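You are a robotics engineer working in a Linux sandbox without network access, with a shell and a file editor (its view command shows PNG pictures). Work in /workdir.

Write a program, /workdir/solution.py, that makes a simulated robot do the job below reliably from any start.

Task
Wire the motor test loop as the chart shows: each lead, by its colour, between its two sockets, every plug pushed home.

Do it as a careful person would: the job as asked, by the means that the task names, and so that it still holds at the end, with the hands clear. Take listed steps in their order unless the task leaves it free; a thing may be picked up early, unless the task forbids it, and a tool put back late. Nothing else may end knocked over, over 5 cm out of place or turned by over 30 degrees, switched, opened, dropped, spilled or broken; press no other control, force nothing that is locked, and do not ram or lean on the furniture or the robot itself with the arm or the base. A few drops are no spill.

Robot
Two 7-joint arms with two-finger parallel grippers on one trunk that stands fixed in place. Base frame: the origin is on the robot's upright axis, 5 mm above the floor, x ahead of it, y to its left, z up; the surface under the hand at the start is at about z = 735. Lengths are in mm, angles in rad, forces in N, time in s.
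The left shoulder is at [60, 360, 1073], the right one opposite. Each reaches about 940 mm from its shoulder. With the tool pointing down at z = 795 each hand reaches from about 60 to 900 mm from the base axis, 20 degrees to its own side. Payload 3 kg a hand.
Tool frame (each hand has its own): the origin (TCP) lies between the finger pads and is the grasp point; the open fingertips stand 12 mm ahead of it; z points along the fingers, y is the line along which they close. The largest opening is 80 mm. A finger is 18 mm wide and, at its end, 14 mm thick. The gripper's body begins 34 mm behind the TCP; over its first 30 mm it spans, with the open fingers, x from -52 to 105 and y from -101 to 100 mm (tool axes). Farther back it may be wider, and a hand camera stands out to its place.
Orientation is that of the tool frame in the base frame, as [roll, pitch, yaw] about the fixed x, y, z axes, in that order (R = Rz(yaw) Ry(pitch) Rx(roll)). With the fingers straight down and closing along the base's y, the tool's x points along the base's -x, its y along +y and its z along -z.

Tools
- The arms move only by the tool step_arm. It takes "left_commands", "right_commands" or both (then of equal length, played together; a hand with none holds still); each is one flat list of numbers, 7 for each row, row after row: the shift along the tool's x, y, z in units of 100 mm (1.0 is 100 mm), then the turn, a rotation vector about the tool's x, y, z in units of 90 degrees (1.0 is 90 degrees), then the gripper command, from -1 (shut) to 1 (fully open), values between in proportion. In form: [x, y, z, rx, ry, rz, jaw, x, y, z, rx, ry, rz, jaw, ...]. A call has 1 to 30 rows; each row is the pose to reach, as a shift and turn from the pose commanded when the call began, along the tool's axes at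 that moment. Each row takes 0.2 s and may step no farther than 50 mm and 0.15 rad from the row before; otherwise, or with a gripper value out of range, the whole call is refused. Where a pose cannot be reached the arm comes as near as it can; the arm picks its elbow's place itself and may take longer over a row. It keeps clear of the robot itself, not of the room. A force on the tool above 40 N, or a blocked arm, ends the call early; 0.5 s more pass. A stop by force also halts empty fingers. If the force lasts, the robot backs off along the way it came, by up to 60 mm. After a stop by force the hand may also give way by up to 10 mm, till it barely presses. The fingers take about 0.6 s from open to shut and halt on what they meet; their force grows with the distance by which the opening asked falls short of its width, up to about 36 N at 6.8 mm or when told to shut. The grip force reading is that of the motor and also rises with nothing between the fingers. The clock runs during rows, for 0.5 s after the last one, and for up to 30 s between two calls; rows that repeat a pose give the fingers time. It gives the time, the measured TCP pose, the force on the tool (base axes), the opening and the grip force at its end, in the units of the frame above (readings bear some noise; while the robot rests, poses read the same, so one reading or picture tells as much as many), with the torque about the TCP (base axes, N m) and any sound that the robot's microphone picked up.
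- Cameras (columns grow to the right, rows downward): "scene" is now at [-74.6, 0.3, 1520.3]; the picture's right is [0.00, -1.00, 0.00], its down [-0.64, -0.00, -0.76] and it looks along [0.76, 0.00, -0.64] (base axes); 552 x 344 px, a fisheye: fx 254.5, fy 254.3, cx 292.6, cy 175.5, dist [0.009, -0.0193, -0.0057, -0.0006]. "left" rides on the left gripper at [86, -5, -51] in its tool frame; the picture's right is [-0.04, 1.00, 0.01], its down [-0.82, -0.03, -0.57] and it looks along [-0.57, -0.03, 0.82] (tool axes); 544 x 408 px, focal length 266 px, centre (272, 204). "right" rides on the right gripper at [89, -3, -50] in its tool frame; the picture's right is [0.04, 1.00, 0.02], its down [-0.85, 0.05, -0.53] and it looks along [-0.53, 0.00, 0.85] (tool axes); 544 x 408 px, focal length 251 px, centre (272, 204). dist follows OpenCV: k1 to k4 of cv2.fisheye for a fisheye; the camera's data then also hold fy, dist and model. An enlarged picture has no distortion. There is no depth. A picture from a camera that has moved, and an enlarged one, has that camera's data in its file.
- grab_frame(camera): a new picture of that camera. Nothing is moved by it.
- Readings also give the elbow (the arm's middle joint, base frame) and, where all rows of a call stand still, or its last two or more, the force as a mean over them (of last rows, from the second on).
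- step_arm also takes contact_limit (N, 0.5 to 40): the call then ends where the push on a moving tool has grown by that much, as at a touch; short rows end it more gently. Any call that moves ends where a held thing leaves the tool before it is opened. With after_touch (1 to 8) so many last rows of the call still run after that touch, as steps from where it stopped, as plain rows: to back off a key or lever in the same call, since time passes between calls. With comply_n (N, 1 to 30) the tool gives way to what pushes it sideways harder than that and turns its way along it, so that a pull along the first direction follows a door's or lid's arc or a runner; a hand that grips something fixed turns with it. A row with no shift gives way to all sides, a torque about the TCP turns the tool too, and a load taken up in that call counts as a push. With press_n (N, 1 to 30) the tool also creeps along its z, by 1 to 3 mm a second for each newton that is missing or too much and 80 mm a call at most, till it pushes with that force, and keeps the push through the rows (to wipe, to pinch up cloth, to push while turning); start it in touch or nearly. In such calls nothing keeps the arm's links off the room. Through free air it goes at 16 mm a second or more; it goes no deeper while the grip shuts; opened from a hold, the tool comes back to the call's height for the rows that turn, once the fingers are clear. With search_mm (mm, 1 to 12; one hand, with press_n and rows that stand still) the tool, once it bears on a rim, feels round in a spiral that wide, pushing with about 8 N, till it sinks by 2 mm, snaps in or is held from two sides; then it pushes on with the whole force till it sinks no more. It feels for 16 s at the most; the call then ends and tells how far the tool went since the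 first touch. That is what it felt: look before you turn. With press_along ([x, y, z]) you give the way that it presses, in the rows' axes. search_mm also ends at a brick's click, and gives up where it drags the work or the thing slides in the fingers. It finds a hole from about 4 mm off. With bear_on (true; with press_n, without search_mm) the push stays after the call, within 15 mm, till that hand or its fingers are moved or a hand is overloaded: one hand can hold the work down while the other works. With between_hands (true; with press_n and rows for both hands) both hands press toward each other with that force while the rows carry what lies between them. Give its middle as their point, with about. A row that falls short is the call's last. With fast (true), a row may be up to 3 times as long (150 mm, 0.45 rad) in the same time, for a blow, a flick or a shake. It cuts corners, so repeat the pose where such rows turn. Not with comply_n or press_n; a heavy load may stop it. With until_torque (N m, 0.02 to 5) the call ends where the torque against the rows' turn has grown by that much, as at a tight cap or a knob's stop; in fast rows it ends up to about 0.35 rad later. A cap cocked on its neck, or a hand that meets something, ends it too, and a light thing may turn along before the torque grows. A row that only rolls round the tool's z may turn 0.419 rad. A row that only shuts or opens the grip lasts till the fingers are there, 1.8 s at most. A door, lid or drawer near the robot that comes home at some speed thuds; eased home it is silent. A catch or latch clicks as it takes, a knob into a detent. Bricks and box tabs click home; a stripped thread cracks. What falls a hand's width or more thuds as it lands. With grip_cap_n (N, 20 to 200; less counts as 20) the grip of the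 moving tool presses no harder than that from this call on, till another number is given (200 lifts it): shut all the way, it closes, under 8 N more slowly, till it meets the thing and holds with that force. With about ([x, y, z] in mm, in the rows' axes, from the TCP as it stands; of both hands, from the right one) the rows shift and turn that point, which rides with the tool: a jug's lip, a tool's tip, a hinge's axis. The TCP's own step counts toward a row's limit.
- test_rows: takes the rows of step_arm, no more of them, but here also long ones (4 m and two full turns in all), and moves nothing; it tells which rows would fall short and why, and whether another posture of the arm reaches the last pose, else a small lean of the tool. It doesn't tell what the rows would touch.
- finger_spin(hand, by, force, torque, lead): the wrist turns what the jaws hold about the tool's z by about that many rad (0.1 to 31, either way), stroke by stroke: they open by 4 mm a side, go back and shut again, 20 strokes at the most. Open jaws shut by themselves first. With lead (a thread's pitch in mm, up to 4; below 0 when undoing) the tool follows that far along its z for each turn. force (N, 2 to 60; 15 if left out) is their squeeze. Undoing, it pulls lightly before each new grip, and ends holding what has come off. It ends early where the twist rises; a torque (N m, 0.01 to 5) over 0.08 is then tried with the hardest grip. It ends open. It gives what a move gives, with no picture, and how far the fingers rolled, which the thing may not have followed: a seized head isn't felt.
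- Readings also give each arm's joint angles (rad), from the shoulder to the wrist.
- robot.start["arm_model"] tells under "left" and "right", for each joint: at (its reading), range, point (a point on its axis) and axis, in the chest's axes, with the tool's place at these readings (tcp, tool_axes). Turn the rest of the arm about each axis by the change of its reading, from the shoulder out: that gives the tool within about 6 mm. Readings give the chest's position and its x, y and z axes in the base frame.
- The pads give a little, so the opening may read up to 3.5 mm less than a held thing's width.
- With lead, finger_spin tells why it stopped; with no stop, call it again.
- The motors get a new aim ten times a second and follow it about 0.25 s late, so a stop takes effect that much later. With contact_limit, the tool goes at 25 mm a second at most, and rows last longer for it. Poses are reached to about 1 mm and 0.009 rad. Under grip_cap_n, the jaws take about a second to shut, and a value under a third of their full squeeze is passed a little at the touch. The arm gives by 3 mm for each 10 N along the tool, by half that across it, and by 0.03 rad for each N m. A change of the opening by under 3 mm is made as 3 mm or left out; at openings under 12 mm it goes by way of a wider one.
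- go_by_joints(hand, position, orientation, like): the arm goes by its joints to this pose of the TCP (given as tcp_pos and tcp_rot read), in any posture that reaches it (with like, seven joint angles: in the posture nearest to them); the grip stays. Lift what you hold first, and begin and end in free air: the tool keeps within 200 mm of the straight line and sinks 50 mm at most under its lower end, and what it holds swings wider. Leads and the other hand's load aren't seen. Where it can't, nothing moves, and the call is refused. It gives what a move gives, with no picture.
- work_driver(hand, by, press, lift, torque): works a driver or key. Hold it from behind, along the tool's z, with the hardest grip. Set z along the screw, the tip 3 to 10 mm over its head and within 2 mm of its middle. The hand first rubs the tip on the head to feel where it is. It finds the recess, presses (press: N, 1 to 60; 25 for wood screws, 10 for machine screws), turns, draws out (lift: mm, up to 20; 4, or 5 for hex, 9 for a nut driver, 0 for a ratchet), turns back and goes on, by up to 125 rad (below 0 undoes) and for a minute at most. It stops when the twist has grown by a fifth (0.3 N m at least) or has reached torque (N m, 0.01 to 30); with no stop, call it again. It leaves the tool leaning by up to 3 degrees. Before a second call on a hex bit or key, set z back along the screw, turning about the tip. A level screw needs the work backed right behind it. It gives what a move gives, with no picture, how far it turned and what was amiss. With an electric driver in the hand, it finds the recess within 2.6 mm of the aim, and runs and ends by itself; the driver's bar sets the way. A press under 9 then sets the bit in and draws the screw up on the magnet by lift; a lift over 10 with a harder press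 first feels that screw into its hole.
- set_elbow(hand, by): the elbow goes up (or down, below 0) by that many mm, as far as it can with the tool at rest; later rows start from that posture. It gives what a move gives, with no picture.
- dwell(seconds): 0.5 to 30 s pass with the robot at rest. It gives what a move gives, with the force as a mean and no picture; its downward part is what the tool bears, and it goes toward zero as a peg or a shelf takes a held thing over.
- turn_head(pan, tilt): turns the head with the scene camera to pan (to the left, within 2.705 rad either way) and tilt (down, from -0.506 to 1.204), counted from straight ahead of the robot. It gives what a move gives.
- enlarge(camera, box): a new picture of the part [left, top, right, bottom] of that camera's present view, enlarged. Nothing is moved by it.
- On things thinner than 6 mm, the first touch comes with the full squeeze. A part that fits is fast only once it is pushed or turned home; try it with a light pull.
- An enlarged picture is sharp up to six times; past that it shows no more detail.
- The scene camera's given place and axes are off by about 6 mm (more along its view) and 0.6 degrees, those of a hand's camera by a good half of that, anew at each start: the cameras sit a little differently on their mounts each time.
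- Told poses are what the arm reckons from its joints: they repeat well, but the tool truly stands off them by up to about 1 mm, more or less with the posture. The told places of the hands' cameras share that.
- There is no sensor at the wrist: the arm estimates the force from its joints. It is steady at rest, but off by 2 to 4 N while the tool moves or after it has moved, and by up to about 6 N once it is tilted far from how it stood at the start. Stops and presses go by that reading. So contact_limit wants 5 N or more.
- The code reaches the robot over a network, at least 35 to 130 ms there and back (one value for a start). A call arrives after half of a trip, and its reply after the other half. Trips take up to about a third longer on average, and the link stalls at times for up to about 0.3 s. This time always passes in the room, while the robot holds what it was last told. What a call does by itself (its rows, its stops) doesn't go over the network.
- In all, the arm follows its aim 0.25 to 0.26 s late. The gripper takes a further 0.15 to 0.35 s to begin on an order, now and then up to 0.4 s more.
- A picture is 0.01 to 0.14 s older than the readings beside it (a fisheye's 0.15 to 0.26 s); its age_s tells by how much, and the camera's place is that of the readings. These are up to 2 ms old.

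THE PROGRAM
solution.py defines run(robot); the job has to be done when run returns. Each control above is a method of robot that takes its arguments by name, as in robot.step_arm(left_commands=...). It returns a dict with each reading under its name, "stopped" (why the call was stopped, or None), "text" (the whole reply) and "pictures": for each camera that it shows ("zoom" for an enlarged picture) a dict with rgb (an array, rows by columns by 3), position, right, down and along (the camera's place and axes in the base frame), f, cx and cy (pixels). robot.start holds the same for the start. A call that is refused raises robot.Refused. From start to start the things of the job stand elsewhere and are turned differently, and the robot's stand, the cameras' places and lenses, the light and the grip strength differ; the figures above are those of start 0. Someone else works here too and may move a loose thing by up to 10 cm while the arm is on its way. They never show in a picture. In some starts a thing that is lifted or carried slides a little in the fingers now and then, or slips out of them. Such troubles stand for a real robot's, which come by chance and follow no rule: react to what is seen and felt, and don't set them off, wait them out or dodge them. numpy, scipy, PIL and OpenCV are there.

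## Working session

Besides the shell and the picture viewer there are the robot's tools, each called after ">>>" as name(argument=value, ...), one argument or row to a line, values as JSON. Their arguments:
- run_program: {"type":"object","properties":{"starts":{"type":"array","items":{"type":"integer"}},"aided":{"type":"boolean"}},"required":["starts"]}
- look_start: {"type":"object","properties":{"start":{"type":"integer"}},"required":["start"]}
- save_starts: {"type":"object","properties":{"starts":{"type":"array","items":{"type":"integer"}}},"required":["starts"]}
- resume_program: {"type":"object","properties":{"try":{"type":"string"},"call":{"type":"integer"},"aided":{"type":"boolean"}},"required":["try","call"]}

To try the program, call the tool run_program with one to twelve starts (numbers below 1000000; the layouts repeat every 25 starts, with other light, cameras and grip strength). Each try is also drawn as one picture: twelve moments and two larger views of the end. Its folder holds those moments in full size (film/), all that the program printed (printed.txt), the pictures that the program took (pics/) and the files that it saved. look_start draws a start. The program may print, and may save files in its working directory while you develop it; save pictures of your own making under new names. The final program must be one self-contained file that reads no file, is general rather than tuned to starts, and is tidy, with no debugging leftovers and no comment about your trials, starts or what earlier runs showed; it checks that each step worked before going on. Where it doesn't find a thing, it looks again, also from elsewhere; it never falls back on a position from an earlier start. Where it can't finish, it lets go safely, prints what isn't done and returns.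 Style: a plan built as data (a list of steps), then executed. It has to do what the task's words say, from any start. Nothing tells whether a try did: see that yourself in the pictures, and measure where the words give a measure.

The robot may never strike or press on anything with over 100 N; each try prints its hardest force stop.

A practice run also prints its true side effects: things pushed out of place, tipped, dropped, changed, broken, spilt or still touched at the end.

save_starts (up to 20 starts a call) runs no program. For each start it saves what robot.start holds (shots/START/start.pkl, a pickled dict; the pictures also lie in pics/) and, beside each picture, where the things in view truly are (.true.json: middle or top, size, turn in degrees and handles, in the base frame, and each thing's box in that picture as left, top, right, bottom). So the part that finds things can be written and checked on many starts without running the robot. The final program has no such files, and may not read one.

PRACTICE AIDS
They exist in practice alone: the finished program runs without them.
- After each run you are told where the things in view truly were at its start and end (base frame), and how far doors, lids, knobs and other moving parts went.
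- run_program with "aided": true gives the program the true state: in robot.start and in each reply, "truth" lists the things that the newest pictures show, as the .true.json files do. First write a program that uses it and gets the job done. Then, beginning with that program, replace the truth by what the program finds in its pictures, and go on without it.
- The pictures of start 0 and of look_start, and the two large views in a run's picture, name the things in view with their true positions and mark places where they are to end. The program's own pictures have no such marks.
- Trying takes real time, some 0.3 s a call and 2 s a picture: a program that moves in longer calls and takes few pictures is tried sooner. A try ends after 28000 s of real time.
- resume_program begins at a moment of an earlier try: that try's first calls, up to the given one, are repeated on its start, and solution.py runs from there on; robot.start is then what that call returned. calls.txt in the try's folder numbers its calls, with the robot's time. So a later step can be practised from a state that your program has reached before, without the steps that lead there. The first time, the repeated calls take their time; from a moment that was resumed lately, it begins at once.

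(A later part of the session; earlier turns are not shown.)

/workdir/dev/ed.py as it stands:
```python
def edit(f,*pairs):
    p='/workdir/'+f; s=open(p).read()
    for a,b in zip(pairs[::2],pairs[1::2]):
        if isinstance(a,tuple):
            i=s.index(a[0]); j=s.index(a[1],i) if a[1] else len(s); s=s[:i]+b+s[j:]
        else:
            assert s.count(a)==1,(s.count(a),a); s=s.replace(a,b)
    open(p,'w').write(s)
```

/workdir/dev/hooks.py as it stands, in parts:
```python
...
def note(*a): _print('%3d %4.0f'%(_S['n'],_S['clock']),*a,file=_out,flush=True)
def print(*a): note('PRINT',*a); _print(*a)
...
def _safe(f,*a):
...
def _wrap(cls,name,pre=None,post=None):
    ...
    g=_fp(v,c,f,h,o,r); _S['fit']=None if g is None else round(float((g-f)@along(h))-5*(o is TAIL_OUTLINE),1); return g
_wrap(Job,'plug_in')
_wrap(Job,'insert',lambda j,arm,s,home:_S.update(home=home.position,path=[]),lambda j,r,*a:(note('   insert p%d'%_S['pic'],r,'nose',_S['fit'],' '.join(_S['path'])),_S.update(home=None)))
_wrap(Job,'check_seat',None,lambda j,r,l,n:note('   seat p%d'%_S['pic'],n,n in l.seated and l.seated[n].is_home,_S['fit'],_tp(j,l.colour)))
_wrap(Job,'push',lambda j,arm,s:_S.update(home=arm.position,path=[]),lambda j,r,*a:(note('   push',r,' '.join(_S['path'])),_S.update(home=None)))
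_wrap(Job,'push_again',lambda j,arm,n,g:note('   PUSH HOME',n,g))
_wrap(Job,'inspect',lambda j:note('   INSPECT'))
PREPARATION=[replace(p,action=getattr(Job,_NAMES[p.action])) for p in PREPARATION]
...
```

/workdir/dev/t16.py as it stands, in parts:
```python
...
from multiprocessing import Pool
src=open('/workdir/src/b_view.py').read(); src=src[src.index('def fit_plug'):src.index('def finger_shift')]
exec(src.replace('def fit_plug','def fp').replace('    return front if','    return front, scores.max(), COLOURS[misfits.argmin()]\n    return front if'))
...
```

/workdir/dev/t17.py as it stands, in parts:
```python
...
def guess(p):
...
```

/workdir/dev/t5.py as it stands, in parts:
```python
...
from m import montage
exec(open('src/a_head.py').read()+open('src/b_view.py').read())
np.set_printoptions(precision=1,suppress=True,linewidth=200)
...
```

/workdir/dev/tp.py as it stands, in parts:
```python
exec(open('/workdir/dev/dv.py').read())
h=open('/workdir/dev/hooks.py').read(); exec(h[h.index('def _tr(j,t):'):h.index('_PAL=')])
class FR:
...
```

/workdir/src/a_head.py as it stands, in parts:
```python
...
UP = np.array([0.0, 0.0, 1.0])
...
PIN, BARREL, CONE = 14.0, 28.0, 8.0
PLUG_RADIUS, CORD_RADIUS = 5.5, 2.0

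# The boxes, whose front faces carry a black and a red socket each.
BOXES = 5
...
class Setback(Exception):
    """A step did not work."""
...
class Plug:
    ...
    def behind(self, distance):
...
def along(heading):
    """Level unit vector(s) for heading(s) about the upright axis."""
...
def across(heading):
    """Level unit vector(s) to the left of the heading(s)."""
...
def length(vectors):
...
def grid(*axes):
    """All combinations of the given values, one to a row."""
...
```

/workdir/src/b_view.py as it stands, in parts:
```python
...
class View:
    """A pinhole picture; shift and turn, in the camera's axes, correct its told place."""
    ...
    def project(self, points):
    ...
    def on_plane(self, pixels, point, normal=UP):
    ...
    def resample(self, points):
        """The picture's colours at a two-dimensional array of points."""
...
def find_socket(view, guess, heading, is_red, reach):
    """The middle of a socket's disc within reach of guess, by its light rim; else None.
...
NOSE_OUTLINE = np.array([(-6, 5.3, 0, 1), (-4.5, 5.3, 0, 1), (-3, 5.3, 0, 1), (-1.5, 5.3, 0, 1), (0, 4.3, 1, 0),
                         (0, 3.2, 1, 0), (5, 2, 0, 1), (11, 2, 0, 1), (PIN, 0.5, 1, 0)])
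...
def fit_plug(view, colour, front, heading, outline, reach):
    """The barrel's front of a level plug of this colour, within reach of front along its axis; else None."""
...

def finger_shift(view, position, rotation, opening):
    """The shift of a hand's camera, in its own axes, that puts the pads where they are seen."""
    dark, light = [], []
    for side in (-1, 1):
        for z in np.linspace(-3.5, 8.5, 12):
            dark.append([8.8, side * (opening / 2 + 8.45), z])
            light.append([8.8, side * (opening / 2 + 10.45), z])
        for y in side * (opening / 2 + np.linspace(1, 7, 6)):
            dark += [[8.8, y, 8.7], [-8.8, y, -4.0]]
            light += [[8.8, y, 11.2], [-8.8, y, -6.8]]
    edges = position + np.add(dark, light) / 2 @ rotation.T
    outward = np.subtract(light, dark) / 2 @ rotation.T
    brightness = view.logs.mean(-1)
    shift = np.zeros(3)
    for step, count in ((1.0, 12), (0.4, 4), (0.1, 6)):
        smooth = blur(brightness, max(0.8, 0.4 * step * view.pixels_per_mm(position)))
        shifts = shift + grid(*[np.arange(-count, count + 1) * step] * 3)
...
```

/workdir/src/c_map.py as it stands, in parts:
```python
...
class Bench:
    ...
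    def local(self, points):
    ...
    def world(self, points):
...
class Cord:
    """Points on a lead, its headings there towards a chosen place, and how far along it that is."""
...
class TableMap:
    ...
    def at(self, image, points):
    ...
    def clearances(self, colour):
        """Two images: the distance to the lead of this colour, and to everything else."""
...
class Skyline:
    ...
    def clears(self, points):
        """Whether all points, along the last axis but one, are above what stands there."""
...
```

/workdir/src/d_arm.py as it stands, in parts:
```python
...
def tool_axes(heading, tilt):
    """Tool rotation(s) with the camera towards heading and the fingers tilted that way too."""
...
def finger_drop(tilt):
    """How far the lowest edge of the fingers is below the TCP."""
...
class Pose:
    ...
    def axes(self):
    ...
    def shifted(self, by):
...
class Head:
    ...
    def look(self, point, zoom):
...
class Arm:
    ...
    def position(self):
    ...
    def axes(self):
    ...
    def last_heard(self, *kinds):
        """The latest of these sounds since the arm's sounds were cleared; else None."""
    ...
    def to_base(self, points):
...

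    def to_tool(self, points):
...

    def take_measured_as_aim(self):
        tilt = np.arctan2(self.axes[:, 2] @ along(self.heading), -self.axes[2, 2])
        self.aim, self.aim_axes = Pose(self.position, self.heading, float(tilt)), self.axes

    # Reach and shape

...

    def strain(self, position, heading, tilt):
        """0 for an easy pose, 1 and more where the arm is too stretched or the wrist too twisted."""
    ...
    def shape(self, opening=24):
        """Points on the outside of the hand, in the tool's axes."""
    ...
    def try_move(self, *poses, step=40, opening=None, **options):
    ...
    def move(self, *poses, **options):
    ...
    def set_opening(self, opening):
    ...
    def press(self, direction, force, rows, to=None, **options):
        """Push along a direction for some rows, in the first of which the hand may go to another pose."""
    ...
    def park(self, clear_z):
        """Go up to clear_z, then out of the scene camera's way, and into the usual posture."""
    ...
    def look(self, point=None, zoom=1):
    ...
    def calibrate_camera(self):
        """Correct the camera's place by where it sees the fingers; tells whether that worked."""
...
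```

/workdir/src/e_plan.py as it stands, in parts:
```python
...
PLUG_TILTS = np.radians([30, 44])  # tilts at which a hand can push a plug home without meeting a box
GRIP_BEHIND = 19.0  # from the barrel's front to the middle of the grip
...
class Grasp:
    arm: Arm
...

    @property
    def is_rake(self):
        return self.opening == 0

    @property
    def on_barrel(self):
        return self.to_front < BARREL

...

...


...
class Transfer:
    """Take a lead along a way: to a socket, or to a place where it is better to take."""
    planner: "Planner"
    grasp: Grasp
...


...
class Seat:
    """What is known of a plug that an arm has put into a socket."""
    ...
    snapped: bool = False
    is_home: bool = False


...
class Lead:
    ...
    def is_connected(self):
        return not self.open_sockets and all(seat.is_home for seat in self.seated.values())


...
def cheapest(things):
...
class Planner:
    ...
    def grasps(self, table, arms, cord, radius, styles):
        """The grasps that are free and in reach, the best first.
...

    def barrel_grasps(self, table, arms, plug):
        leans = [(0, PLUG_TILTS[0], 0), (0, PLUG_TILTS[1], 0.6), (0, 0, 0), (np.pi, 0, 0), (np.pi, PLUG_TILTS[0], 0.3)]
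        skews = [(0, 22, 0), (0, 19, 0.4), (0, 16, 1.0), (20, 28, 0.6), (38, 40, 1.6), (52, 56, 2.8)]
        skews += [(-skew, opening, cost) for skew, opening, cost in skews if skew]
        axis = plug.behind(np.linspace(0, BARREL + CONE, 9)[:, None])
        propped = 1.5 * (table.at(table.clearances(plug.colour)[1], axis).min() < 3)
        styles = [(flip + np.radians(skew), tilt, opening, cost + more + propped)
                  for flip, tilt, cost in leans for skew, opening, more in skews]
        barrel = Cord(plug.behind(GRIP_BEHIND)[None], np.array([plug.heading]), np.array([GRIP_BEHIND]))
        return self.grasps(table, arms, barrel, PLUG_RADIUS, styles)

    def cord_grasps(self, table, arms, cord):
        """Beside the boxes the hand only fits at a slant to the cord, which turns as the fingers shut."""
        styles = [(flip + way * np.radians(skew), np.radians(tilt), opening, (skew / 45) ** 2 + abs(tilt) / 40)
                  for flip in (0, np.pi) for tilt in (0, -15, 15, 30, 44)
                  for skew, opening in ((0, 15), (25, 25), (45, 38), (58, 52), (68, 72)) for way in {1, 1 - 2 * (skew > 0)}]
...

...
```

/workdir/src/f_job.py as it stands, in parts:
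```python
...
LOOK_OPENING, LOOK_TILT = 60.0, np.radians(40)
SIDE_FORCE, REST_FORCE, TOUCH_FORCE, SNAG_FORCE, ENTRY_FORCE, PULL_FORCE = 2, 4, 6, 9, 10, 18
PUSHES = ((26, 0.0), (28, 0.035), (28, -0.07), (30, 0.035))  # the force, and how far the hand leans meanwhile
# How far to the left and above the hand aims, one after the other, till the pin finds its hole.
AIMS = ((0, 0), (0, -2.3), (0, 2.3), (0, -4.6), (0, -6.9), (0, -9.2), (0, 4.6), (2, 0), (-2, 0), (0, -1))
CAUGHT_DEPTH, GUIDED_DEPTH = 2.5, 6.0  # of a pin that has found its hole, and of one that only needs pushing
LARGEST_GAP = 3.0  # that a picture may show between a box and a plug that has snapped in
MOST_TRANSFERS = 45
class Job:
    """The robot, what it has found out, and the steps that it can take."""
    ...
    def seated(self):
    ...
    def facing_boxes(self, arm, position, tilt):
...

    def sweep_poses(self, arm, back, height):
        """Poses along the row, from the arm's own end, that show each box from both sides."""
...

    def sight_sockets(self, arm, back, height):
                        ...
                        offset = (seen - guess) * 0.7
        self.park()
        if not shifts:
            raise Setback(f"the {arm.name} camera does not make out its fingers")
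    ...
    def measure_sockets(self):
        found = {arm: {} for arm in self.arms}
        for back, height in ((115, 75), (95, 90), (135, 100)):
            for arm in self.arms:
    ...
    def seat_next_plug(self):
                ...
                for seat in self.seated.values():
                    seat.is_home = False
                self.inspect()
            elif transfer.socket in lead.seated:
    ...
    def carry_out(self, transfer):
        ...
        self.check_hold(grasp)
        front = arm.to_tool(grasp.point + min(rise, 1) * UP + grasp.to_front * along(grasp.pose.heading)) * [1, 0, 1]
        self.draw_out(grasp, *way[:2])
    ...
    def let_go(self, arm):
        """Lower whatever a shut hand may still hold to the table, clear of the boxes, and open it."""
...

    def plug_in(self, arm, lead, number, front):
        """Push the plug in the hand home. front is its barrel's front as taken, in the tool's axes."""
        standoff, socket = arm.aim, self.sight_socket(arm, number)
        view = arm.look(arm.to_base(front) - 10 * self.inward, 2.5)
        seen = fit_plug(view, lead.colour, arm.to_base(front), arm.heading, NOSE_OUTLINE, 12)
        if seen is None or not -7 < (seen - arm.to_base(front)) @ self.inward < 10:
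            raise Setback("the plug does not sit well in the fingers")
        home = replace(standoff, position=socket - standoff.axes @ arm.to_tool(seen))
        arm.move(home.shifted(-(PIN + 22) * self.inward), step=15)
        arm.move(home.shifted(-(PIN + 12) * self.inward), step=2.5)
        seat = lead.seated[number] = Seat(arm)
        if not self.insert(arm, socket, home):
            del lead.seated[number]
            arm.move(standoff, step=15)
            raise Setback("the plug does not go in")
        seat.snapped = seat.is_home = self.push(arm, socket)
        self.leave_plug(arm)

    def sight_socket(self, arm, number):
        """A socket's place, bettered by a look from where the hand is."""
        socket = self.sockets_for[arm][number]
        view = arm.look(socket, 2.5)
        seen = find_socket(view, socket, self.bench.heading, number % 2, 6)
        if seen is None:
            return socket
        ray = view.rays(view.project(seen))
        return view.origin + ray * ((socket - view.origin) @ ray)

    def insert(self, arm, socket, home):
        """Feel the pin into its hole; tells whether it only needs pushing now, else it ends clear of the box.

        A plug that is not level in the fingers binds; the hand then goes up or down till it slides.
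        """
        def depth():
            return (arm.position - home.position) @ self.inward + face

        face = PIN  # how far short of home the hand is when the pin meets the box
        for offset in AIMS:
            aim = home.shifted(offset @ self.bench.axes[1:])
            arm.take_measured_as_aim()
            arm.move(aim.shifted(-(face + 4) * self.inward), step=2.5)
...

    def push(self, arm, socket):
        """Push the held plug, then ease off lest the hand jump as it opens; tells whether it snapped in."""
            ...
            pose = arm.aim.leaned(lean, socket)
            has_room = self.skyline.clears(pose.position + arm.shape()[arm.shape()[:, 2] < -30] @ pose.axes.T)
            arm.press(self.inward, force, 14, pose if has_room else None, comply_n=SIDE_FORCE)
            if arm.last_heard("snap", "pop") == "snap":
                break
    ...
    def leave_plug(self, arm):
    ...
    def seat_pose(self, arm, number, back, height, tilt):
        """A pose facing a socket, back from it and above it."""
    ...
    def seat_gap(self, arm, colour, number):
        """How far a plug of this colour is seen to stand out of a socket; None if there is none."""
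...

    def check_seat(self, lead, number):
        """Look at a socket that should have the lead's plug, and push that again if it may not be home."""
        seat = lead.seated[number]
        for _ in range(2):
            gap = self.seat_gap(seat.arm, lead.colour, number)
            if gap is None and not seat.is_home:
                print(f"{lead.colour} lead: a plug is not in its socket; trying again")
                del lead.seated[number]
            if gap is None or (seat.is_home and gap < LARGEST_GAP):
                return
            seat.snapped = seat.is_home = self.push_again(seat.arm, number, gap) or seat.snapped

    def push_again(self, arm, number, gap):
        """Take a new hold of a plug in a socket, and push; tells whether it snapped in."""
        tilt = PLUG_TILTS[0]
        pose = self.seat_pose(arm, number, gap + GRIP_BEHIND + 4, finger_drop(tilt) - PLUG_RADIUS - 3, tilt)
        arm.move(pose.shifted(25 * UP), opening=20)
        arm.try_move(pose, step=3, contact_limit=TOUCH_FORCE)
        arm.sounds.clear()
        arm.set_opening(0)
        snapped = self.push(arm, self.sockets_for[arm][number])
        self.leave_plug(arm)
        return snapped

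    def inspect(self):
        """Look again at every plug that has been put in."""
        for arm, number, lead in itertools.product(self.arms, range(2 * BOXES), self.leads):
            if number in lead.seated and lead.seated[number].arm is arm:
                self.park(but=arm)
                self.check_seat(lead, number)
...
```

View /workdir/dev/v.png

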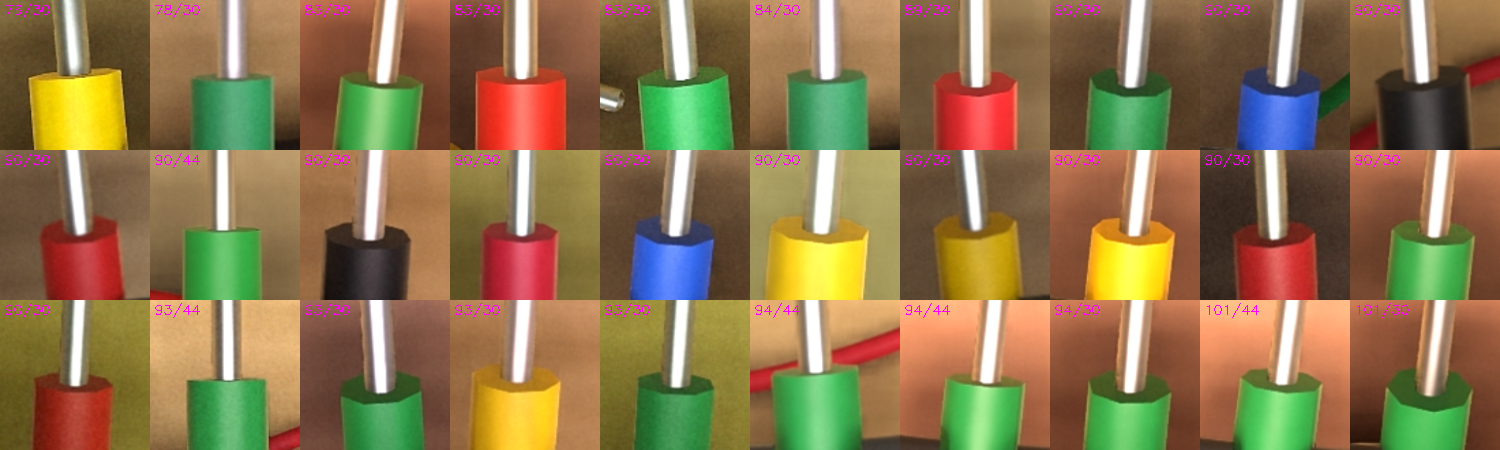

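```bash
cd /workdir && cat > /tmp/e4.py <<'E'
exec(open('/workdir/dev/ed.py').read())
edit('src/b_view.py','def finger_shift(','''def plug_pitch(view, front, heading):
    """How far a plug seen from above points upward, and a better place for its front.

    The more it points at the camera, the more of the barrel's face shows beyond the foot of the pin.
    """
    steps = np.arange(-4, 7, 0.05)

    def edge(lanes):
        points = front + (grid(steps, lanes) @ [along(heading), across(heading)]).reshape(len(steps), -1, 3)
        slopes = ndimage.gaussian_filter1d(np.sqrt(view.resample(points)), 3, axis=0, order=1)
        return steps[length(slopes).mean(1).argmax()]

    foot = edge(np.linspace(-0.8, 0.8, 9))
    rim = np.mean([edge(side * np.linspace(2.6, 3.3, 6)) for side in (-1, 1)])
    sight = view.origin - front
    slant = np.arctan2(sight @ along(heading), sight[2])
    facing = np.arcsin(np.clip((rim - foot) * np.cos(slant) / (PIN_RADIUS + RIM_DEPTH), 0, 1))
    return facing - slant, front + (foot + (rim - foot) * PIN_RADIUS / (PIN_RADIUS + RIM_DEPTH)) * along(heading)


def finger_shift(''')
edit('src/a_head.py','PLUG_RADIUS, CORD_RADIUS = 5.5, 2.0\n','PLUG_RADIUS, PIN_RADIUS, CORD_RADIUS = 5.5, 1.9, 2.0\nRIM_DEPTH = 4.1  # of the barrel below its axis, just beside the pin\n')
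E
python3 /tmp/e4.py; cat > dev/t18.py <<'E'
__name__='x'
exec(open('/workdir/dev/t17.py').read())
R=[]
for r,k,p,t in D:
    f,hd,tilt=guess(p); v=View(p,p['shift']); col=t['name'].split()[0]
    g=fit_plug(v,col,f+2*along(hd),hd,NOSE_OUTLINE,7.5)
    if g is None: print(r,k,'none'); continue
    pi,g2=plug_pitch(v,g,hd); pi=np.degrees(pi); tp=t['tilt']-90
    tipz=t['centre'][2]+24*np.sin(np.radians(tp))-f[2]
    R.append((tp,pi,np.degrees(tilt),(g-t['centre'])@along(hd),(g2-t['centre'])@along(hd),tipz,(g2-f)@along(hd)))
    if abs(pi-tp)>3: print(r,k,col,'true %d est %.1f tilt %.0f'%R[-1][:3])
R=np.array(R); np.set_printoptions(precision=2)
for nm,m in(('t30',R[:,2]<37),('t44',R[:,2]>37)):
    e=R[m,1]-R[m,0]; print(nm,m.sum(),np.percentile(e,[5,25,50,75,95]))
print('front old',np.percentile(R[:,3],[1,5,50,95,99]),'new',np.percentile(R[:,4],[1,5,50,95,99]))
A=np.c_[np.ones(len(R)),np.sin(np.radians(R[:,1])),R[:,6]]; c=np.linalg.lstsq(A,R[:,5],rcond=None)[0]; print(c,np.percentile(R[:,5]-A@c,[1,5,25,75,95,99]),np.percentile(R[:,5],[1,5,25,75,95,99]))
print([(int(a),round(b)) for a,b in sorted(R[np.abs(R[:,0])>2][:,:2].tolist())])
E
python3 dev/t18.py
```

```text
Traceback (most recent call last):
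  File "/workdir/dev/t18.py", line 2, in <module>
    exec(open('/workdir/dev/t17.py').read())
    ~~~~^^^^^^^^^^^^^^^^^^^^^^^^^^^^^^^^^^^^
  File "<string>", line 1, in <module>
  File "<string>", line 3, in <module>
  File "/workdir/src/e_plan.py", line 41, in <module>
    @dataclass(frozen=True)
     ~~~~~~~~~^^^^^^^^^^^^^
AttributeError: 'NoneType' object has no attribute '__dict__'. Did you mean: '__dir__'?
```

```bash
cd /workdir && sed -i 's/    planner: "Planner"/    planner: object/' src/e_plan.py && python3 dev/t18.py
```

```text
022_start10 71 green true 0 est -18.7 tilt 30
022_start10 78 green true 0 est -17.6 tilt 30
022_start10 85 red true 0 est -12.5 tilt 30
022_start10 123 blue true 0 est -12.8 tilt 30
022_start10 177 yellow true 1 est -12.7 tilt 30
022_start10 184 yellow true 0 est -18.8 tilt 30
022_start11 30 green true -3 est -22.3 tilt 30
022_start11 37 green true 0 est -21.3 tilt 30
022_start11 62 red true 0 est -16.5 tilt 30
022_start11 69 red true 0 est -11.5 tilt 30
022_start11 76 yellow true 0 est -21.2 tilt 30
022_start11 83 yellow true -1 est -17.4 tilt 30
022_start11 90 blue true 0 est -20.8 tilt 30
022_start11 97 blue true 0 est -21.5 tilt 30
022_start11 191 blue true 0 est -22.1 tilt 30
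022_start13 172 yellow true 0 est -20.8 tilt 30
022_start13 179 yellow true 0 est -16.3 tilt 30
022_start14 86 green true -3 est -13.3 tilt 30
022_start14 206 blue true 0 est -11.6 tilt 30
022_start14 213 blue true -1 est -16.0 tilt 30
022_start16 27 black true 0 est -3.7 tilt 44
022_start16 124 green true 0 est -14.4 tilt 30
022_start16 213 blue true 0 est -15.7 tilt 30
022_start5 30 green true 3 est -20.1 tilt 30
022_start5 41 green true 0 est -19.5 tilt 30
022_start5 48 red true 0 est -14.1 tilt 30
022_start5 55 red true 2 est -13.3 tilt 30
022_start5 62 yellow true 2 est -5.3 tilt 44
022_start5 69 yellow true 0 est -20.0 tilt 30
022_start5 80 blue true 0 est -20.0 tilt 30
022_start5 87 blue true 1 est -19.2 tilt 30
022_start6 26 green true 0 est -4.5 tilt 44
022_start6 37 green true 0 est -13.9 tilt 30
022_start6 55 black true 0 est -3.0 tilt 30
022_start6 68 red true 0 est -5.2 tilt 44
022_start6 106 blue true 0 est -19.4 tilt 30
022_start6 113 blue true 0 est -19.3 tilt 30
022_start6 183 yellow true 0 est -19.1 tilt 30
022_start8 65 green true -12 est -18.1 tilt 30
022_start8 79 green true -6 est -14.2 tilt 30
022_start8 132 yellow true 3 est -17.7 tilt 30
022_start8 139 yellow true 0 est -17.8 tilt 30
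031_start10 71 green true 0 est -19.2 tilt 30
031_start10 78 green true -1 est -17.4 tilt 30
031_start10 85 red true 0 est -12.5 tilt 30
031_start10 99 yellow true 0 est -17.0 tilt 30
031_start10 106 yellow true 1 est -17.8 tilt 30
031_start10 113 blue true 0 est -11.7 tilt 30
031_start11 30 green true -2 est -22.0 tilt 30
031_start11 37 green true 1 est -21.1 tilt 30
031_start11 58 red true 1 est -14.1 tilt 30
031_start11 65 red true 0 est 23.4 tilt 30
031_start11 72 yellow true 0 est -21.8 tilt 30
031_start11 79 yellow true 0 est -16.8 tilt 30
031_start11 90 blue true 0 est -21.1 tilt 30
031_start11 97 blue true 0 est -21.6 tilt 30
031_start13 94 yellow true 0 est -21.2 tilt 30
031_start13 101 yellow true 0 est -16.2 tilt 30
031_start14 52 green true 4 est 14.1 tilt 44
031_start14 59 green true 0 est -16.0 tilt 30
031_start14 88 yellow true 0 est -16.3 tilt 30
031_start14 95 yellow true -2 est -16.8 tilt 30
031_start14 106 blue true 0 est -16.1 tilt 30
031_start16 27 black true 1 est -4.5 tilt 44
031_start16 89 yellow true 0 est -19.8 tilt 30
031_start16 96 yellow true 0 est -20.4 tilt 30
031_start18 30 green true 0 est -18.4 tilt 30
031_start18 37 green true 0 est -15.5 tilt 30
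031_start18 39 green true 29 est 32.2 tilt 30
031_start18 45 green true 12 est -19.3 tilt 30
031_start18 46 green true 13 est -19.8 tilt 30
031_start18 47 green true 13 est -20.0 tilt 30
031_start18 53 green true 11 est -0.3 tilt 44
031_start18 54 green true 13 est 1.0 tilt 44
031_start18 61 green true 11 est -19.6 tilt 30
031_start18 62 green true 12 est -20.2 tilt 30
031_start18 63 green true 13 est -20.0 tilt 30
031_start18 69 green true 11 est -4.8 tilt 44
031_start18 70 green true 13 est 1.0 tilt 44
031_start18 77 green true 4 est -5.4 tilt 44
031_start18 78 green true 16 est 1.7 tilt 44
031_start18 85 green true 4 est -18.1 tilt 30
031_start18 110 red true 0 est -16.5 tilt 30
031_start18 117 red true -3 est -18.4 tilt 30
031_start18 124 yellow true 0 est -18.3 tilt 30
031_start18 131 yellow true 0 est -18.2 tilt 30
031_start18 142 blue true 0 est -18.2 tilt 30
031_start18 149 blue true 0 est -18.1 tilt 30
031_start19 45 green true -3 est -19.5 tilt 30
031_start19 52 green true 0 est -19.5 tilt 30
031_start19 59 blue true 0 est -19.6 tilt 30
031_start19 66 blue true -1 est -19.1 tilt 30
031_start19 73 yellow true -2 est -19.8 tilt 30
031_start19 80 yellow true 0 est -19.3 tilt 30
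031_start19 87 red true 1 est -18.8 tilt 30
031_start19 94 red true 0 est -19.6 tilt 30
031_start6 26 green true 0 est -5.6 tilt 44
031_start6 37 green true 0 est -19.1 tilt 30
031_start6 62 red true 0 est -5.2 tilt 44
031_start6 69 red true -1 est -15.2 tilt 30
031_start6 76 blue true 1 est -18.7 tilt 30
031_start6 83 blue true 0 est -19.2 tilt 30
031_start6 90 yellow true 0 est -19.7 tilt 30
032_start18 30 green true 0 est -18.3 tilt 30
032_start18 37 green true -7 est -18.5 tilt 30
032_start18 72 yellow true 0 est -18.4 tilt 30
032_start18 79 yellow true 0 est -18.4 tilt 30
032_start18 86 red true 0 est -18.3 tilt 30
032_start18 96 red true -7 est -14.9 tilt 30
032_start18 103 red true 1 est -18.0 tilt 30
032_start18 110 blue true 1 est -18.5 tilt 30
032_start18 117 blue true 0 est -18.4 tilt 30
032_start21 33 green true 0 est -11.4 tilt 30
032_start21 90 yellow true 1 est -15.4 tilt 30
032_start21 104 yellow true 2 est -17.1 tilt 30
032_start21 111 yellow true 0 est -16.9 tilt 30
032_start22 30 green true 11 est -20.6 tilt 30
032_start22 37 green true -7 est -20.0 tilt 30
032_start22 50 black true -5 est -15.8 tilt 30
032_start22 57 black true 0 est -9.4 tilt 30
032_start22 71 black true 0 est -11.8 tilt 30
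032_start22 77 black true 0 est -10.8 tilt 30
032_start22 84 red true 1 est -9.8 tilt 30
032_start22 91 red true 0 est -14.7 tilt 30
032_start22 98 yellow true 0 est -15.2 tilt 30
032_start22 108 yellow true 0 est -15.2 tilt 30
032_start22 122 blue true 0 est -18.9 tilt 30
032_start22 129 blue true 0 est -14.9 tilt 30
t30 182 [-22.08 -18.91 -13.97  -1.4    0.17]
t44 24 [-13.99  -7.78  -4.11  -0.04   1.36]
front old [ 6.55  8.46 10.11 11.01 11.36] new [ 7.31  8.39 10.   11.11 11.66]
[ 1.2   6.2  -0.76] [-3.75 -3.01 -1.36  0.74  4.86  6.32] [-3.52 -2.51 -1.2  -0.03  7.24  9.87]
[(-14, -12), (-12, -18), (-7, -20), (-7, -19), (-7, -15), (-6, -14), (-6, -6), (-5, -16), (-5, -8), (-5, -7), (-4, -4), (-3, -22), (-3, -19), (-3, -18), (-3, -13), (-3, -5), (-3, -5), (-3, -3), (3, -20), (3, -18), (3, 1), (3, 1), (4, -18), (4, -5), (4, 14), (11, -21), (11, -20), (11, -5), (11, 0), (12, -20), (12, -19), (13, -20), (13, -20), (13, -20), (13, 1), (13, 1), (15, 16), (16, 2), (16, 16), (19, 20), (23, 25), (29, 32)]
```

```bash
cd /workdir && cat > dev/t19.py <<'E'
__name__='x'
exec(open('/workdir/dev/t17.py').read())
ims=[]
for r,k,p,t in D:
    if (r,k) in [('031_start10',71),('031_start10',99),('031_start18',45),('032_start22',71),('031_start19',59),('031_start19',87)]:
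        f,hd,tilt=guess(p); v=View(p,p['shift']); col=t['name'].split()[0]
        g=fit_plug(v,col,f+2*along(hd),hd,NOSE_OUTLINE,7.5)
        steps=np.arange(-4,7,.05); lanes=np.arange(-6,6,.05)
        im=v.resample(g+(grid(steps,lanes)@[along(hd),across(hd)]).reshape(len(steps),-1,3))
        sl=length(ndimage.gaussian_filter1d(np.sqrt(im),3,axis=0,order=1))
        ims.append(np.vstack([im[::-1,:,::-1],np.repeat(np.clip(sl[::-1,:,None]*300,0,255),3,2)]).astype(np.uint8))
cv2.imwrite('/workdir/dev/v.png',np.hstack(ims))
E
python3 dev/t19.py
```

```text
(no output)
```

View /workdir/dev/v.png

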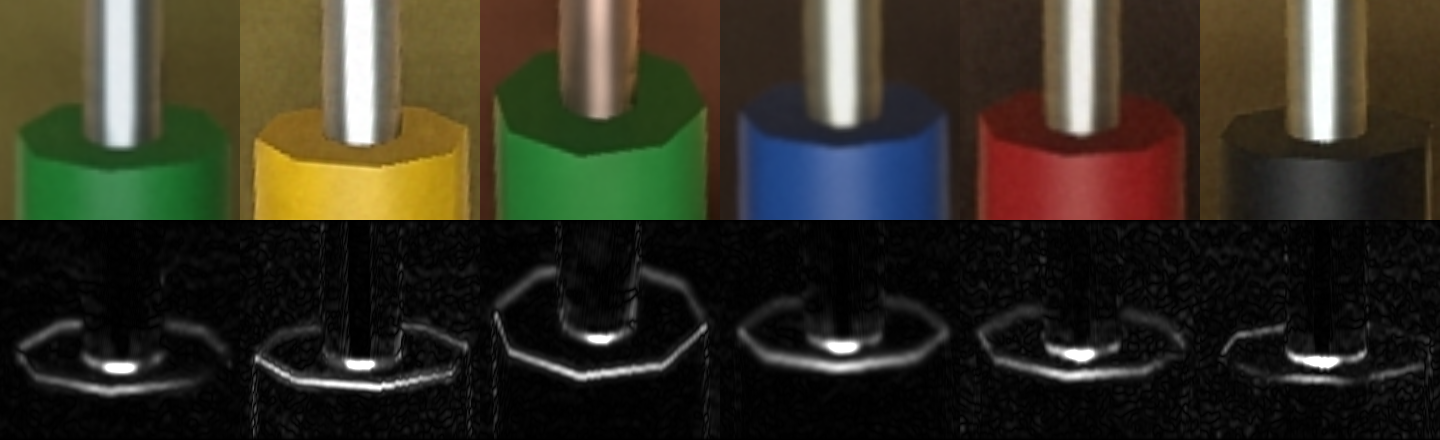

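```bash
cd /workdir && cat > /tmp/e4.py <<'E'
exec(open('/workdir/dev/ed.py').read())
edit('src/b_view.py',('def plug_pitch(','def finger_shift('),'''def plug_pitch(view, front, heading):
    """How far a plug seen from above points upward, and a better place for its front.

    The more it points at the camera, the broader the barrel's face shows around the foot of the pin.
    """
    steps, squashes = np.arange(-6, 8, 0.05), np.arange(0, 0.8, 0.005)

    def edges(lanes):
        points = front + (grid(steps, lanes) @ [along(heading), across(heading)]).reshape(len(steps), -1, 3)
        return length(ndimage.gaussian_filter1d(np.sqrt(view.resample(points)), 3, axis=0, order=1)).mean(1)

    middles = steps[edges(np.linspace(-0.8, 0.8, 9)).argmax()] + PIN_RADIUS * squashes
    rim = edges(np.outer([-1, 1], np.linspace(2.5, 3.3, 6)).ravel())
    best = np.prod([np.interp(middles + way * RIM_DEPTH * squashes, steps, rim) for way in (-1, 1)], axis=0).argmax()
    sight = view.origin - front
    slant = np.arctan2(sight @ along(heading) - middles[best], sight[2])
    return np.arcsin(squashes[best] * np.cos(slant)) - slant, front + middles[best] * along(heading)


''')
E
python3 /tmp/e4.py; python3 dev/t18.py | tail -25
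```

```text
031_start18 38 green true 23 est -15.4 tilt 30
031_start18 39 green true 29 est -15.0 tilt 30
032_start22 30 green true 11 est 15.0 tilt 30
t30 182 [-1.92 -1.05 -0.36  0.26  0.82]
t44 24 [-1.73 -0.48 -0.2   0.73  1.4 ]
front old [ 6.55  8.46 10.11 11.01 11.36] new [ 8.83  9.19 10.49 11.26 11.59]
[ 0.13 18.88 -0.29] [-1.94 -1.47 -0.81  0.28  2.16  3.66] [-3.52 -2.51 -1.2  -0.03  7.24  9.87]
[(-14, -11), (-12, -13), (-7, -7), (-7, -7), (-7, -7), (-6, -7), (-6, -6), (-5, -7), (-5, -6), (-5, -6), (-4, -4), (-3, -4), (-3, -4), (-3, -4), (-3, -3), (-3, -3), (-3, -3), (-3, -2), (3, 1), (3, 1), (3, 2), (3, 3), (4, 4), (4, 4), (4, 5), (11, 11), (11, 11), (11, 12), (11, 15), (12, 13), (12, 14), (13, 13), (13, 13), (13, 14), (13, 14), (13, 14), (15, 16), (16, 17), (16, 17), (19, 21), (23, -15), (29, -15)]
```

```bash
cd /workdir && cat >> dev/t18.py <<'E'
R=R[np.abs(R[:,0]-R[:,1])<8]; fz=R[:,5]-14*np.sin(np.radians(R[:,0]))
for lo,hi in((-20,-8),(-8,-4.5),(-4.5,-2),(-2,2),(2,6),(6,13),(13,30)):
    m=(R[:,1]>=lo)&(R[:,1]<hi); print(lo,hi,m.sum(),'frontz',np.percentile(fz[m],[0,25,50,75,100]),'nose',np.median(R[m,6]))
for lo,hi in((-5,-.5),(-.5,.5),(.5,1.5),(1.5,3),(3,9)):
    m=(R[:,6]>=lo)&(R[:,6]<hi)&(np.abs(R[:,1])<2); print(lo,hi,m.sum(),'frontz',np.percentile(fz[m],[0,25,50,75,100]))
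E
python3 dev/t18.py | tail -12
```

```text
-20 -8 2 frontz [-0.82 -0.79 -0.76 -0.72 -0.69] nose 0.25300000000003997
-8 -4.5 8 frontz [-2.08 -1.55 -1.06 -0.86 -0.34] nose 0.20124999999996587
-4.5 -2 20 frontz [-2.11 -1.22 -0.81 -0.27  0.26] nose 0.190249999999902
-2 2 154 frontz [-3.43 -1.1  -0.6  -0.21  0.78] nose 0.6770000000000151
2 6 5 frontz [-0.34  0.41  0.69  0.69  1.08] nose -0.49000000000003313
6 13 4 frontz [3.6  3.6  3.69 3.81 3.91] nose -1.311499999999978
13 30 11 frontz [3.57 4.37 4.53 5.   5.82] nose -1.8324999999999172
-5 -0.5 14 frontz [-1.91 -1.19 -0.91 -0.71  0.05]
-0.5 0.5 48 frontz [-1.3  -0.64 -0.5  -0.19  0.49]
0.5 1.5 55 frontz [-3.43 -1.11 -0.45 -0.2   0.78]
1.5 3 16 frontz [-1.41 -1.02 -0.51 -0.03  0.39]
3 9 21 frontz [-3.11 -2.11 -1.3  -0.78  0.07]
```

```bash
cd /workdir && cat > /tmp/e5.py <<'E'
exec(open('/workdir/dev/ed.py').read())
edit('src/d_arm.py','''    @property
    def opening(self):''','''    @property
    def tilt(self):
        return float(np.arctan2(self.axes[:, 2] @ along(self.heading), -self.axes[2, 2]))

    @property
    def opening(self):''',
('        tilt = np.arctan2(self.axes[:, 2] @ along(self.heading), -self.axes[2, 2])\n','    # Reach and shape'),
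'''        self.aim, self.aim_axes = Pose(self.position, self.heading, self.tilt), self.axes

''')
edit('src/f_job.py',
('# How far to the left and above','LARGEST_GAP'),'''# Where the pin is aimed, to the left of the hole and above it; the plug is looked at anew before each group.
AIMS = (((0, 0), (0, -2.2), (0, 2.2)), ((0, 0), (2, 0), (-2, 0)), ((0, -4.4), (0, 4.4)))
CAUGHT_DEPTH, GUIDED_DEPTH = 2.2, 6.0  # of a pin that has found its hole, and of one that only needs pushing
''',
('    def plug_in(','    def sight_socket('),'''    def plug_in(self, arm, lead, number, front):
        """Push the plug in the hand home. front is its barrel's front as taken, in the tool's axes."""
        standoff, socket = arm.aim, self.sight_socket(arm, number)
        for aims in AIMS:
            home, pitch = self.levelled(arm, standoff, socket, *self.sight_plug(arm, lead.colour, front))
            arm.move(home.shifted(-(PIN + 22) * self.inward), step=15)
            arm.move(home.shifted(-(PIN + 12) * self.inward), step=2.5)
            seat = lead.seated[number] = Seat(arm)
            if self.insert(arm, home, pitch, aims):
                seat.snapped = self.push(arm, socket)
                self.leave_plug(arm)
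                return
            del lead.seated[number]
            arm.move(standoff, step=15)
        raise Setback("the plug does not go in")

    def sight_plug(self, arm, colour, front):
        """Where the held plug's front is, in the tool's axes, and the hand's tilt at which the plug is level."""
        taken = arm.to_base(front)
        view = arm.look(taken - 10 * self.inward, 2.5)
        seen = fit_plug(view, colour, taken + 2 * self.inward, arm.heading, NOSE_OUTLINE, 7.5)
        if seen is not None:
            pitch, seen = plug_pitch(view, seen, arm.heading)
            if np.radians(-14) < pitch < np.radians(19):
                rise = max(GRIP_BEHIND * np.sin(pitch), -0.7) - 0.2 * ((seen - taken) @ self.inward + 1)
                return arm.to_tool(view.on_plane(view.project(seen), seen + rise * UP)), arm.tilt - pitch
        raise Setback("the plug does not sit well in the fingers")

    def levelled(self, arm, pose, socket, front, level_tilt):
        """The pose that brings a plug home as level as the box allows, and how far the plug still points upward."""
        for tilt in min(level_tilt, PLUG_TILTS[1]) + np.radians(np.arange(25)):
            home = Pose(socket - tool_axes(pose.heading, tilt) @ front, pose.heading, tilt)
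            if tilt >= PLUG_TILTS[0] or self.has_room(arm, home):
                break
        return home, tilt - level_tilt

    def has_room(self, arm, pose):
        """Whether the hand, but for its fingers, is clear of the boxes."""
        body = arm.shape()[arm.shape()[:, 2] < -30]
        return self.skyline.clears(pose.position + body @ pose.axes.T)

''',
('    def insert(','    def push(self'),'''    def insert(self, arm, home, pitch, aims):
        """Feel the pin into its hole; tells whether it only needs pushing now, else it ends clear of the box.

        A plug that is not level binds; the hand then goes up or down, which turns it in the fingers.
        """
        def depth():
            return (arm.position - home.position) @ self.inward + face

        face = PIN  # how far short of home the hand is when the pin meets the box
        level_z = home.position[2] + GRIP_BEHIND * np.sin(pitch)
        for offset in aims:
            aim = home.shifted(offset @ self.bench.axes[1:] - PIN * np.sin(pitch) * UP)
            arm.take_measured_as_aim()
            arm.move(aim.shifted(-(face + 4) * self.inward), step=2.5)
            arm.take_measured_as_aim()
            arm.try_move(aim, step=1.2, contact_limit=TOUCH_FORCE)
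            if depth() < GUIDED_DEPTH:
                arm.press(self.inward, ENTRY_FORCE, 8, comply_n=SIDE_FORCE)
            if depth() < CAUGHT_DEPTH:
                face -= depth()
            for z in level_z + np.array([0, 0, 0, -3, -3, 3, 3, 3]):
                rise = np.clip(z - arm.position[2], -2.5, 2.5)
                if CAUGHT_DEPTH <= depth() < GUIDED_DEPTH and abs(rise) > 0.7:
                    arm.press(self.inward, ENTRY_FORCE, 8, arm.aim.shifted(rise * UP))
            if depth() >= GUIDED_DEPTH:
                return True
            arm.move(arm.aim.shifted(-(depth() + 6) * self.inward), step=2.5)
        return False

''',
('            has_room = self.skyline.clears(','            if arm.last_heard("snap", "pop") == "snap":'),
'''            arm.press(self.inward, force, 14, pose if self.has_room(arm, pose) else None, comply_n=SIDE_FORCE)
''',
('    def check_seat(','    def inspect('),'''    def check_seat(self, lead, number):
        """Look at a socket that should have the lead's plug, and push that again if it may not be home."""
        seat = lead.seated[number]
        gap = self.seat_gap(seat.arm, lead.colour, number)
        if gap is None:
            seat.snapped &= not seat.is_doubted
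        elif gap > LARGEST_GAP or seat.is_doubted or not seat.snapped:
            self.push_again(seat, number, max(gap, 0))
        seat.is_doubted = False
        if not seat.snapped:
            print(f"{lead.colour} lead: a plug is not in its socket; trying again")
            del lead.seated[number]

    def push_again(self, seat, number, gap):
        """Push a plug in a socket from behind its barrel; one that has never snapped in is taken out."""
        arm, tilt = seat.arm, PLUG_TILTS[0]
        pose = self.seat_pose(arm, number, gap + BARREL + CONE + 3, finger_drop(tilt) - PLUG_RADIUS - 3, tilt)
        arm.move(pose.shifted(25 * UP), opening=20)
        arm.try_move(pose, step=3, contact_limit=TOUCH_FORCE)
        arm.sounds.clear()
        arm.set_opening(0)
        seat.snapped = arm.opening > 2.5 and (self.push(arm, self.sockets_for[arm][number]) or seat.snapped)
        if seat.snapped:
            self.leave_plug(arm)
        else:
            arm.try_move(arm.aim.shifted(-30 * self.inward), step=2)
            self.let_go(arm)

''',
'                    seat.is_home = False\n','                    seat.is_doubted = True\n',
('    def sweep_poses(','        self.park()\n        if not shifts:'),'''    def sweep_stops(self, arm, back, height):
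        """Poses along the row, from the arm's own end, each with the boxes to either side of it."""
        middles = self.bench.local(self.bench.sockets)[:, 1].reshape(BOXES, 2).mean(1)
        stops = np.r_[middles[0] + 45, (middles[1:] + middles[:-1]) / 2, middles[-1] - 45]
        for stop, aside in list(enumerate(stops))[::arm.side]:
            pose = self.facing_boxes(arm, self.bench.world([-back, aside, height]), LOOK_TILT)
            if arm.strain(pose.position, pose.heading, pose.tilt) < 1:
                yield pose, [box for box in (stop - 1, stop)[::arm.side] if 0 <= box < BOXES]

    def sight_sockets(self, arm, back, height):
        """The sockets that one hand's camera can place from two sides, by their numbers."""
        guesses = self.bench.sockets
        sights = [[] for _ in guesses]
        offset, shifts = np.zeros(3), []
        for pose, boxes in self.sweep_stops(arm, back, height):
            if not arm.try_move(pose, opening=40):
                break
            if len(shifts) < 2 and arm.calibrate_camera():
                shifts.append(arm.camera_shift)
            for box in boxes:
                view = arm.look(guesses[2 * box:2 * box + 2].mean(0) + offset, 2)
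                for number in (2 * box, 2 * box + 1):
                    seen = find_socket(view, guesses[number] + offset, self.bench.heading, number % 2, 42)
                    if seen is not None:
                        sights[number].append((view.picture, view.project(seen)))
                        offset = (seen - guesses[number]) * 0.7
''',
'((115, 75), (95, 90), (135, 100))','((115, 75), (135, 90), (95, 70), (150, 80))')
edit('src/e_plan.py','    is_home: bool = False\n','    is_doubted: bool = False  # since some plug was heard to come loose\n',
'all(seat.is_home for seat in self.seated.values())','all(seat.snapped and not seat.is_doubted for seat in self.seated.values())',
('    def barrel_grasps(','    def cord_grasps('),'''    def barrel_grasps(self, table, arms, plug):
        """A barrel that the shutting fingers have to turn also moves on, so it is taken nearer its front."""
        leans = [(0, PLUG_TILTS[0], 0), (0, PLUG_TILTS[1], 0.6), (0, 0, 0), (np.pi, 0, 0), (np.pi, PLUG_TILTS[0], 0.3)]
        axis = plug.behind(np.linspace(0, BARREL + CONE, 9)[:, None])
        propped = 1.5 * (table.at(table.clearances(plug.colour)[1], axis).min() < 3)
        found = []
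        for skew, opening, more in ((0, 22, 0), (0, 19, 0.4), (0, 16, 1.0), (20, 28, 0.6), (38, 40, 1.6), (52, 56, 2.8)):
            styles = [(flip + way * np.radians(skew), tilt, opening, cost + more + propped)
                      for flip, tilt, cost in leans for way in {1, 1 - 2 * (skew > 0)}]
            to_front = GRIP_BEHIND - skew / 10
            barrel = Cord(plug.behind(to_front)[None], np.array([plug.heading]), np.array([to_front]))
            found += self.grasps(table, arms, barrel, PLUG_RADIUS, styles)
        return cheapest(found)

''')
edit('src/f_job.py','grasp.to_front * along(grasp.pose.heading)) * [1, 0, 1]','GRIP_BEHIND * along(grasp.pose.heading)) * [1, 0, 1]')
edit('dev/hooks.py',"lambda j,arm,s,home:_S.update(home=home.position,path=[])","lambda j,arm,home,p,a:_S.update(home=home.position,path=['rest%.0f'%np.degrees(p)])",
"l.seated[n].is_home","l.seated[n].snapped",
"_wrap(Job,'plug_in')","""_wrap(Job,'plug_in')
def _sp(j,r,arm,c,f): _S['fit']='%.1f pitch %.0f/%s'%((r[0]-f)@arm.axes.T@j.inward,np.degrees(arm.tilt-r[1]),[o['tilt']-90 for o in _S['truth'] or [] if o['name']==c+' plug' and length(o['centre']-arm.position)<30])
_o_sp=Job.sight_plug
def _w_sp(j,*a):
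    r=_o_sp(j,*a); _safe(_sp,j,r,*a); return r
Job.sight_plug=_w_sp""")
E
python3 /tmp/e5.py; cat > dev/e41.py <<'E'
# ramp the push to see the snap force; from the sixth plug on leave the push to push_again
_push0=Job.push
def _ramp(j,arm,socket):
    if _S['ctx']=='push_again': return _push0(j,arm,socket)
    k=_S['inj']=_S.get('inj',-1)+1
    if k<4:
        for f in (12,14,16,18,20,22,24,26,28,30):
            arm.press(j.inward,f,8,comply_n=2)
            if arm.last_heard('snap'): break
        note('   RAMP',f,arm.last_heard('snap'))
    elif k>6: return _push0(j,arm,socket)
    arm.press(j.inward,4,8,comply_n=2)
    return arm.last_heard('snap')=='snap'
Job.push=_ramp
E
dev/build.sh dev/e41.py; python3 dev/tp.py 031_start6 110 2>&1 | tail -5
```

```text
1884 solution.py
map 0.3s
yellow 9 0.4s [([-236, 16], 115)]
   -6.0 yellow L at [-233, 9] lead 116 hand 116 tilt 30 op 22 front 19 cost 0.0/0.0 -> socket 2
   -5.0 yellow L at [-233, 9] lead 116 hand 116 tilt 44 op 22 front 19 cost 1.0/1.0 -> socket 2
   -2.5 yellow R at [-233, 9] lead 116 hand -64 tilt 0 op 22 front 19 cost 0.0/3.5 -> lay [-239, 104] 100
```

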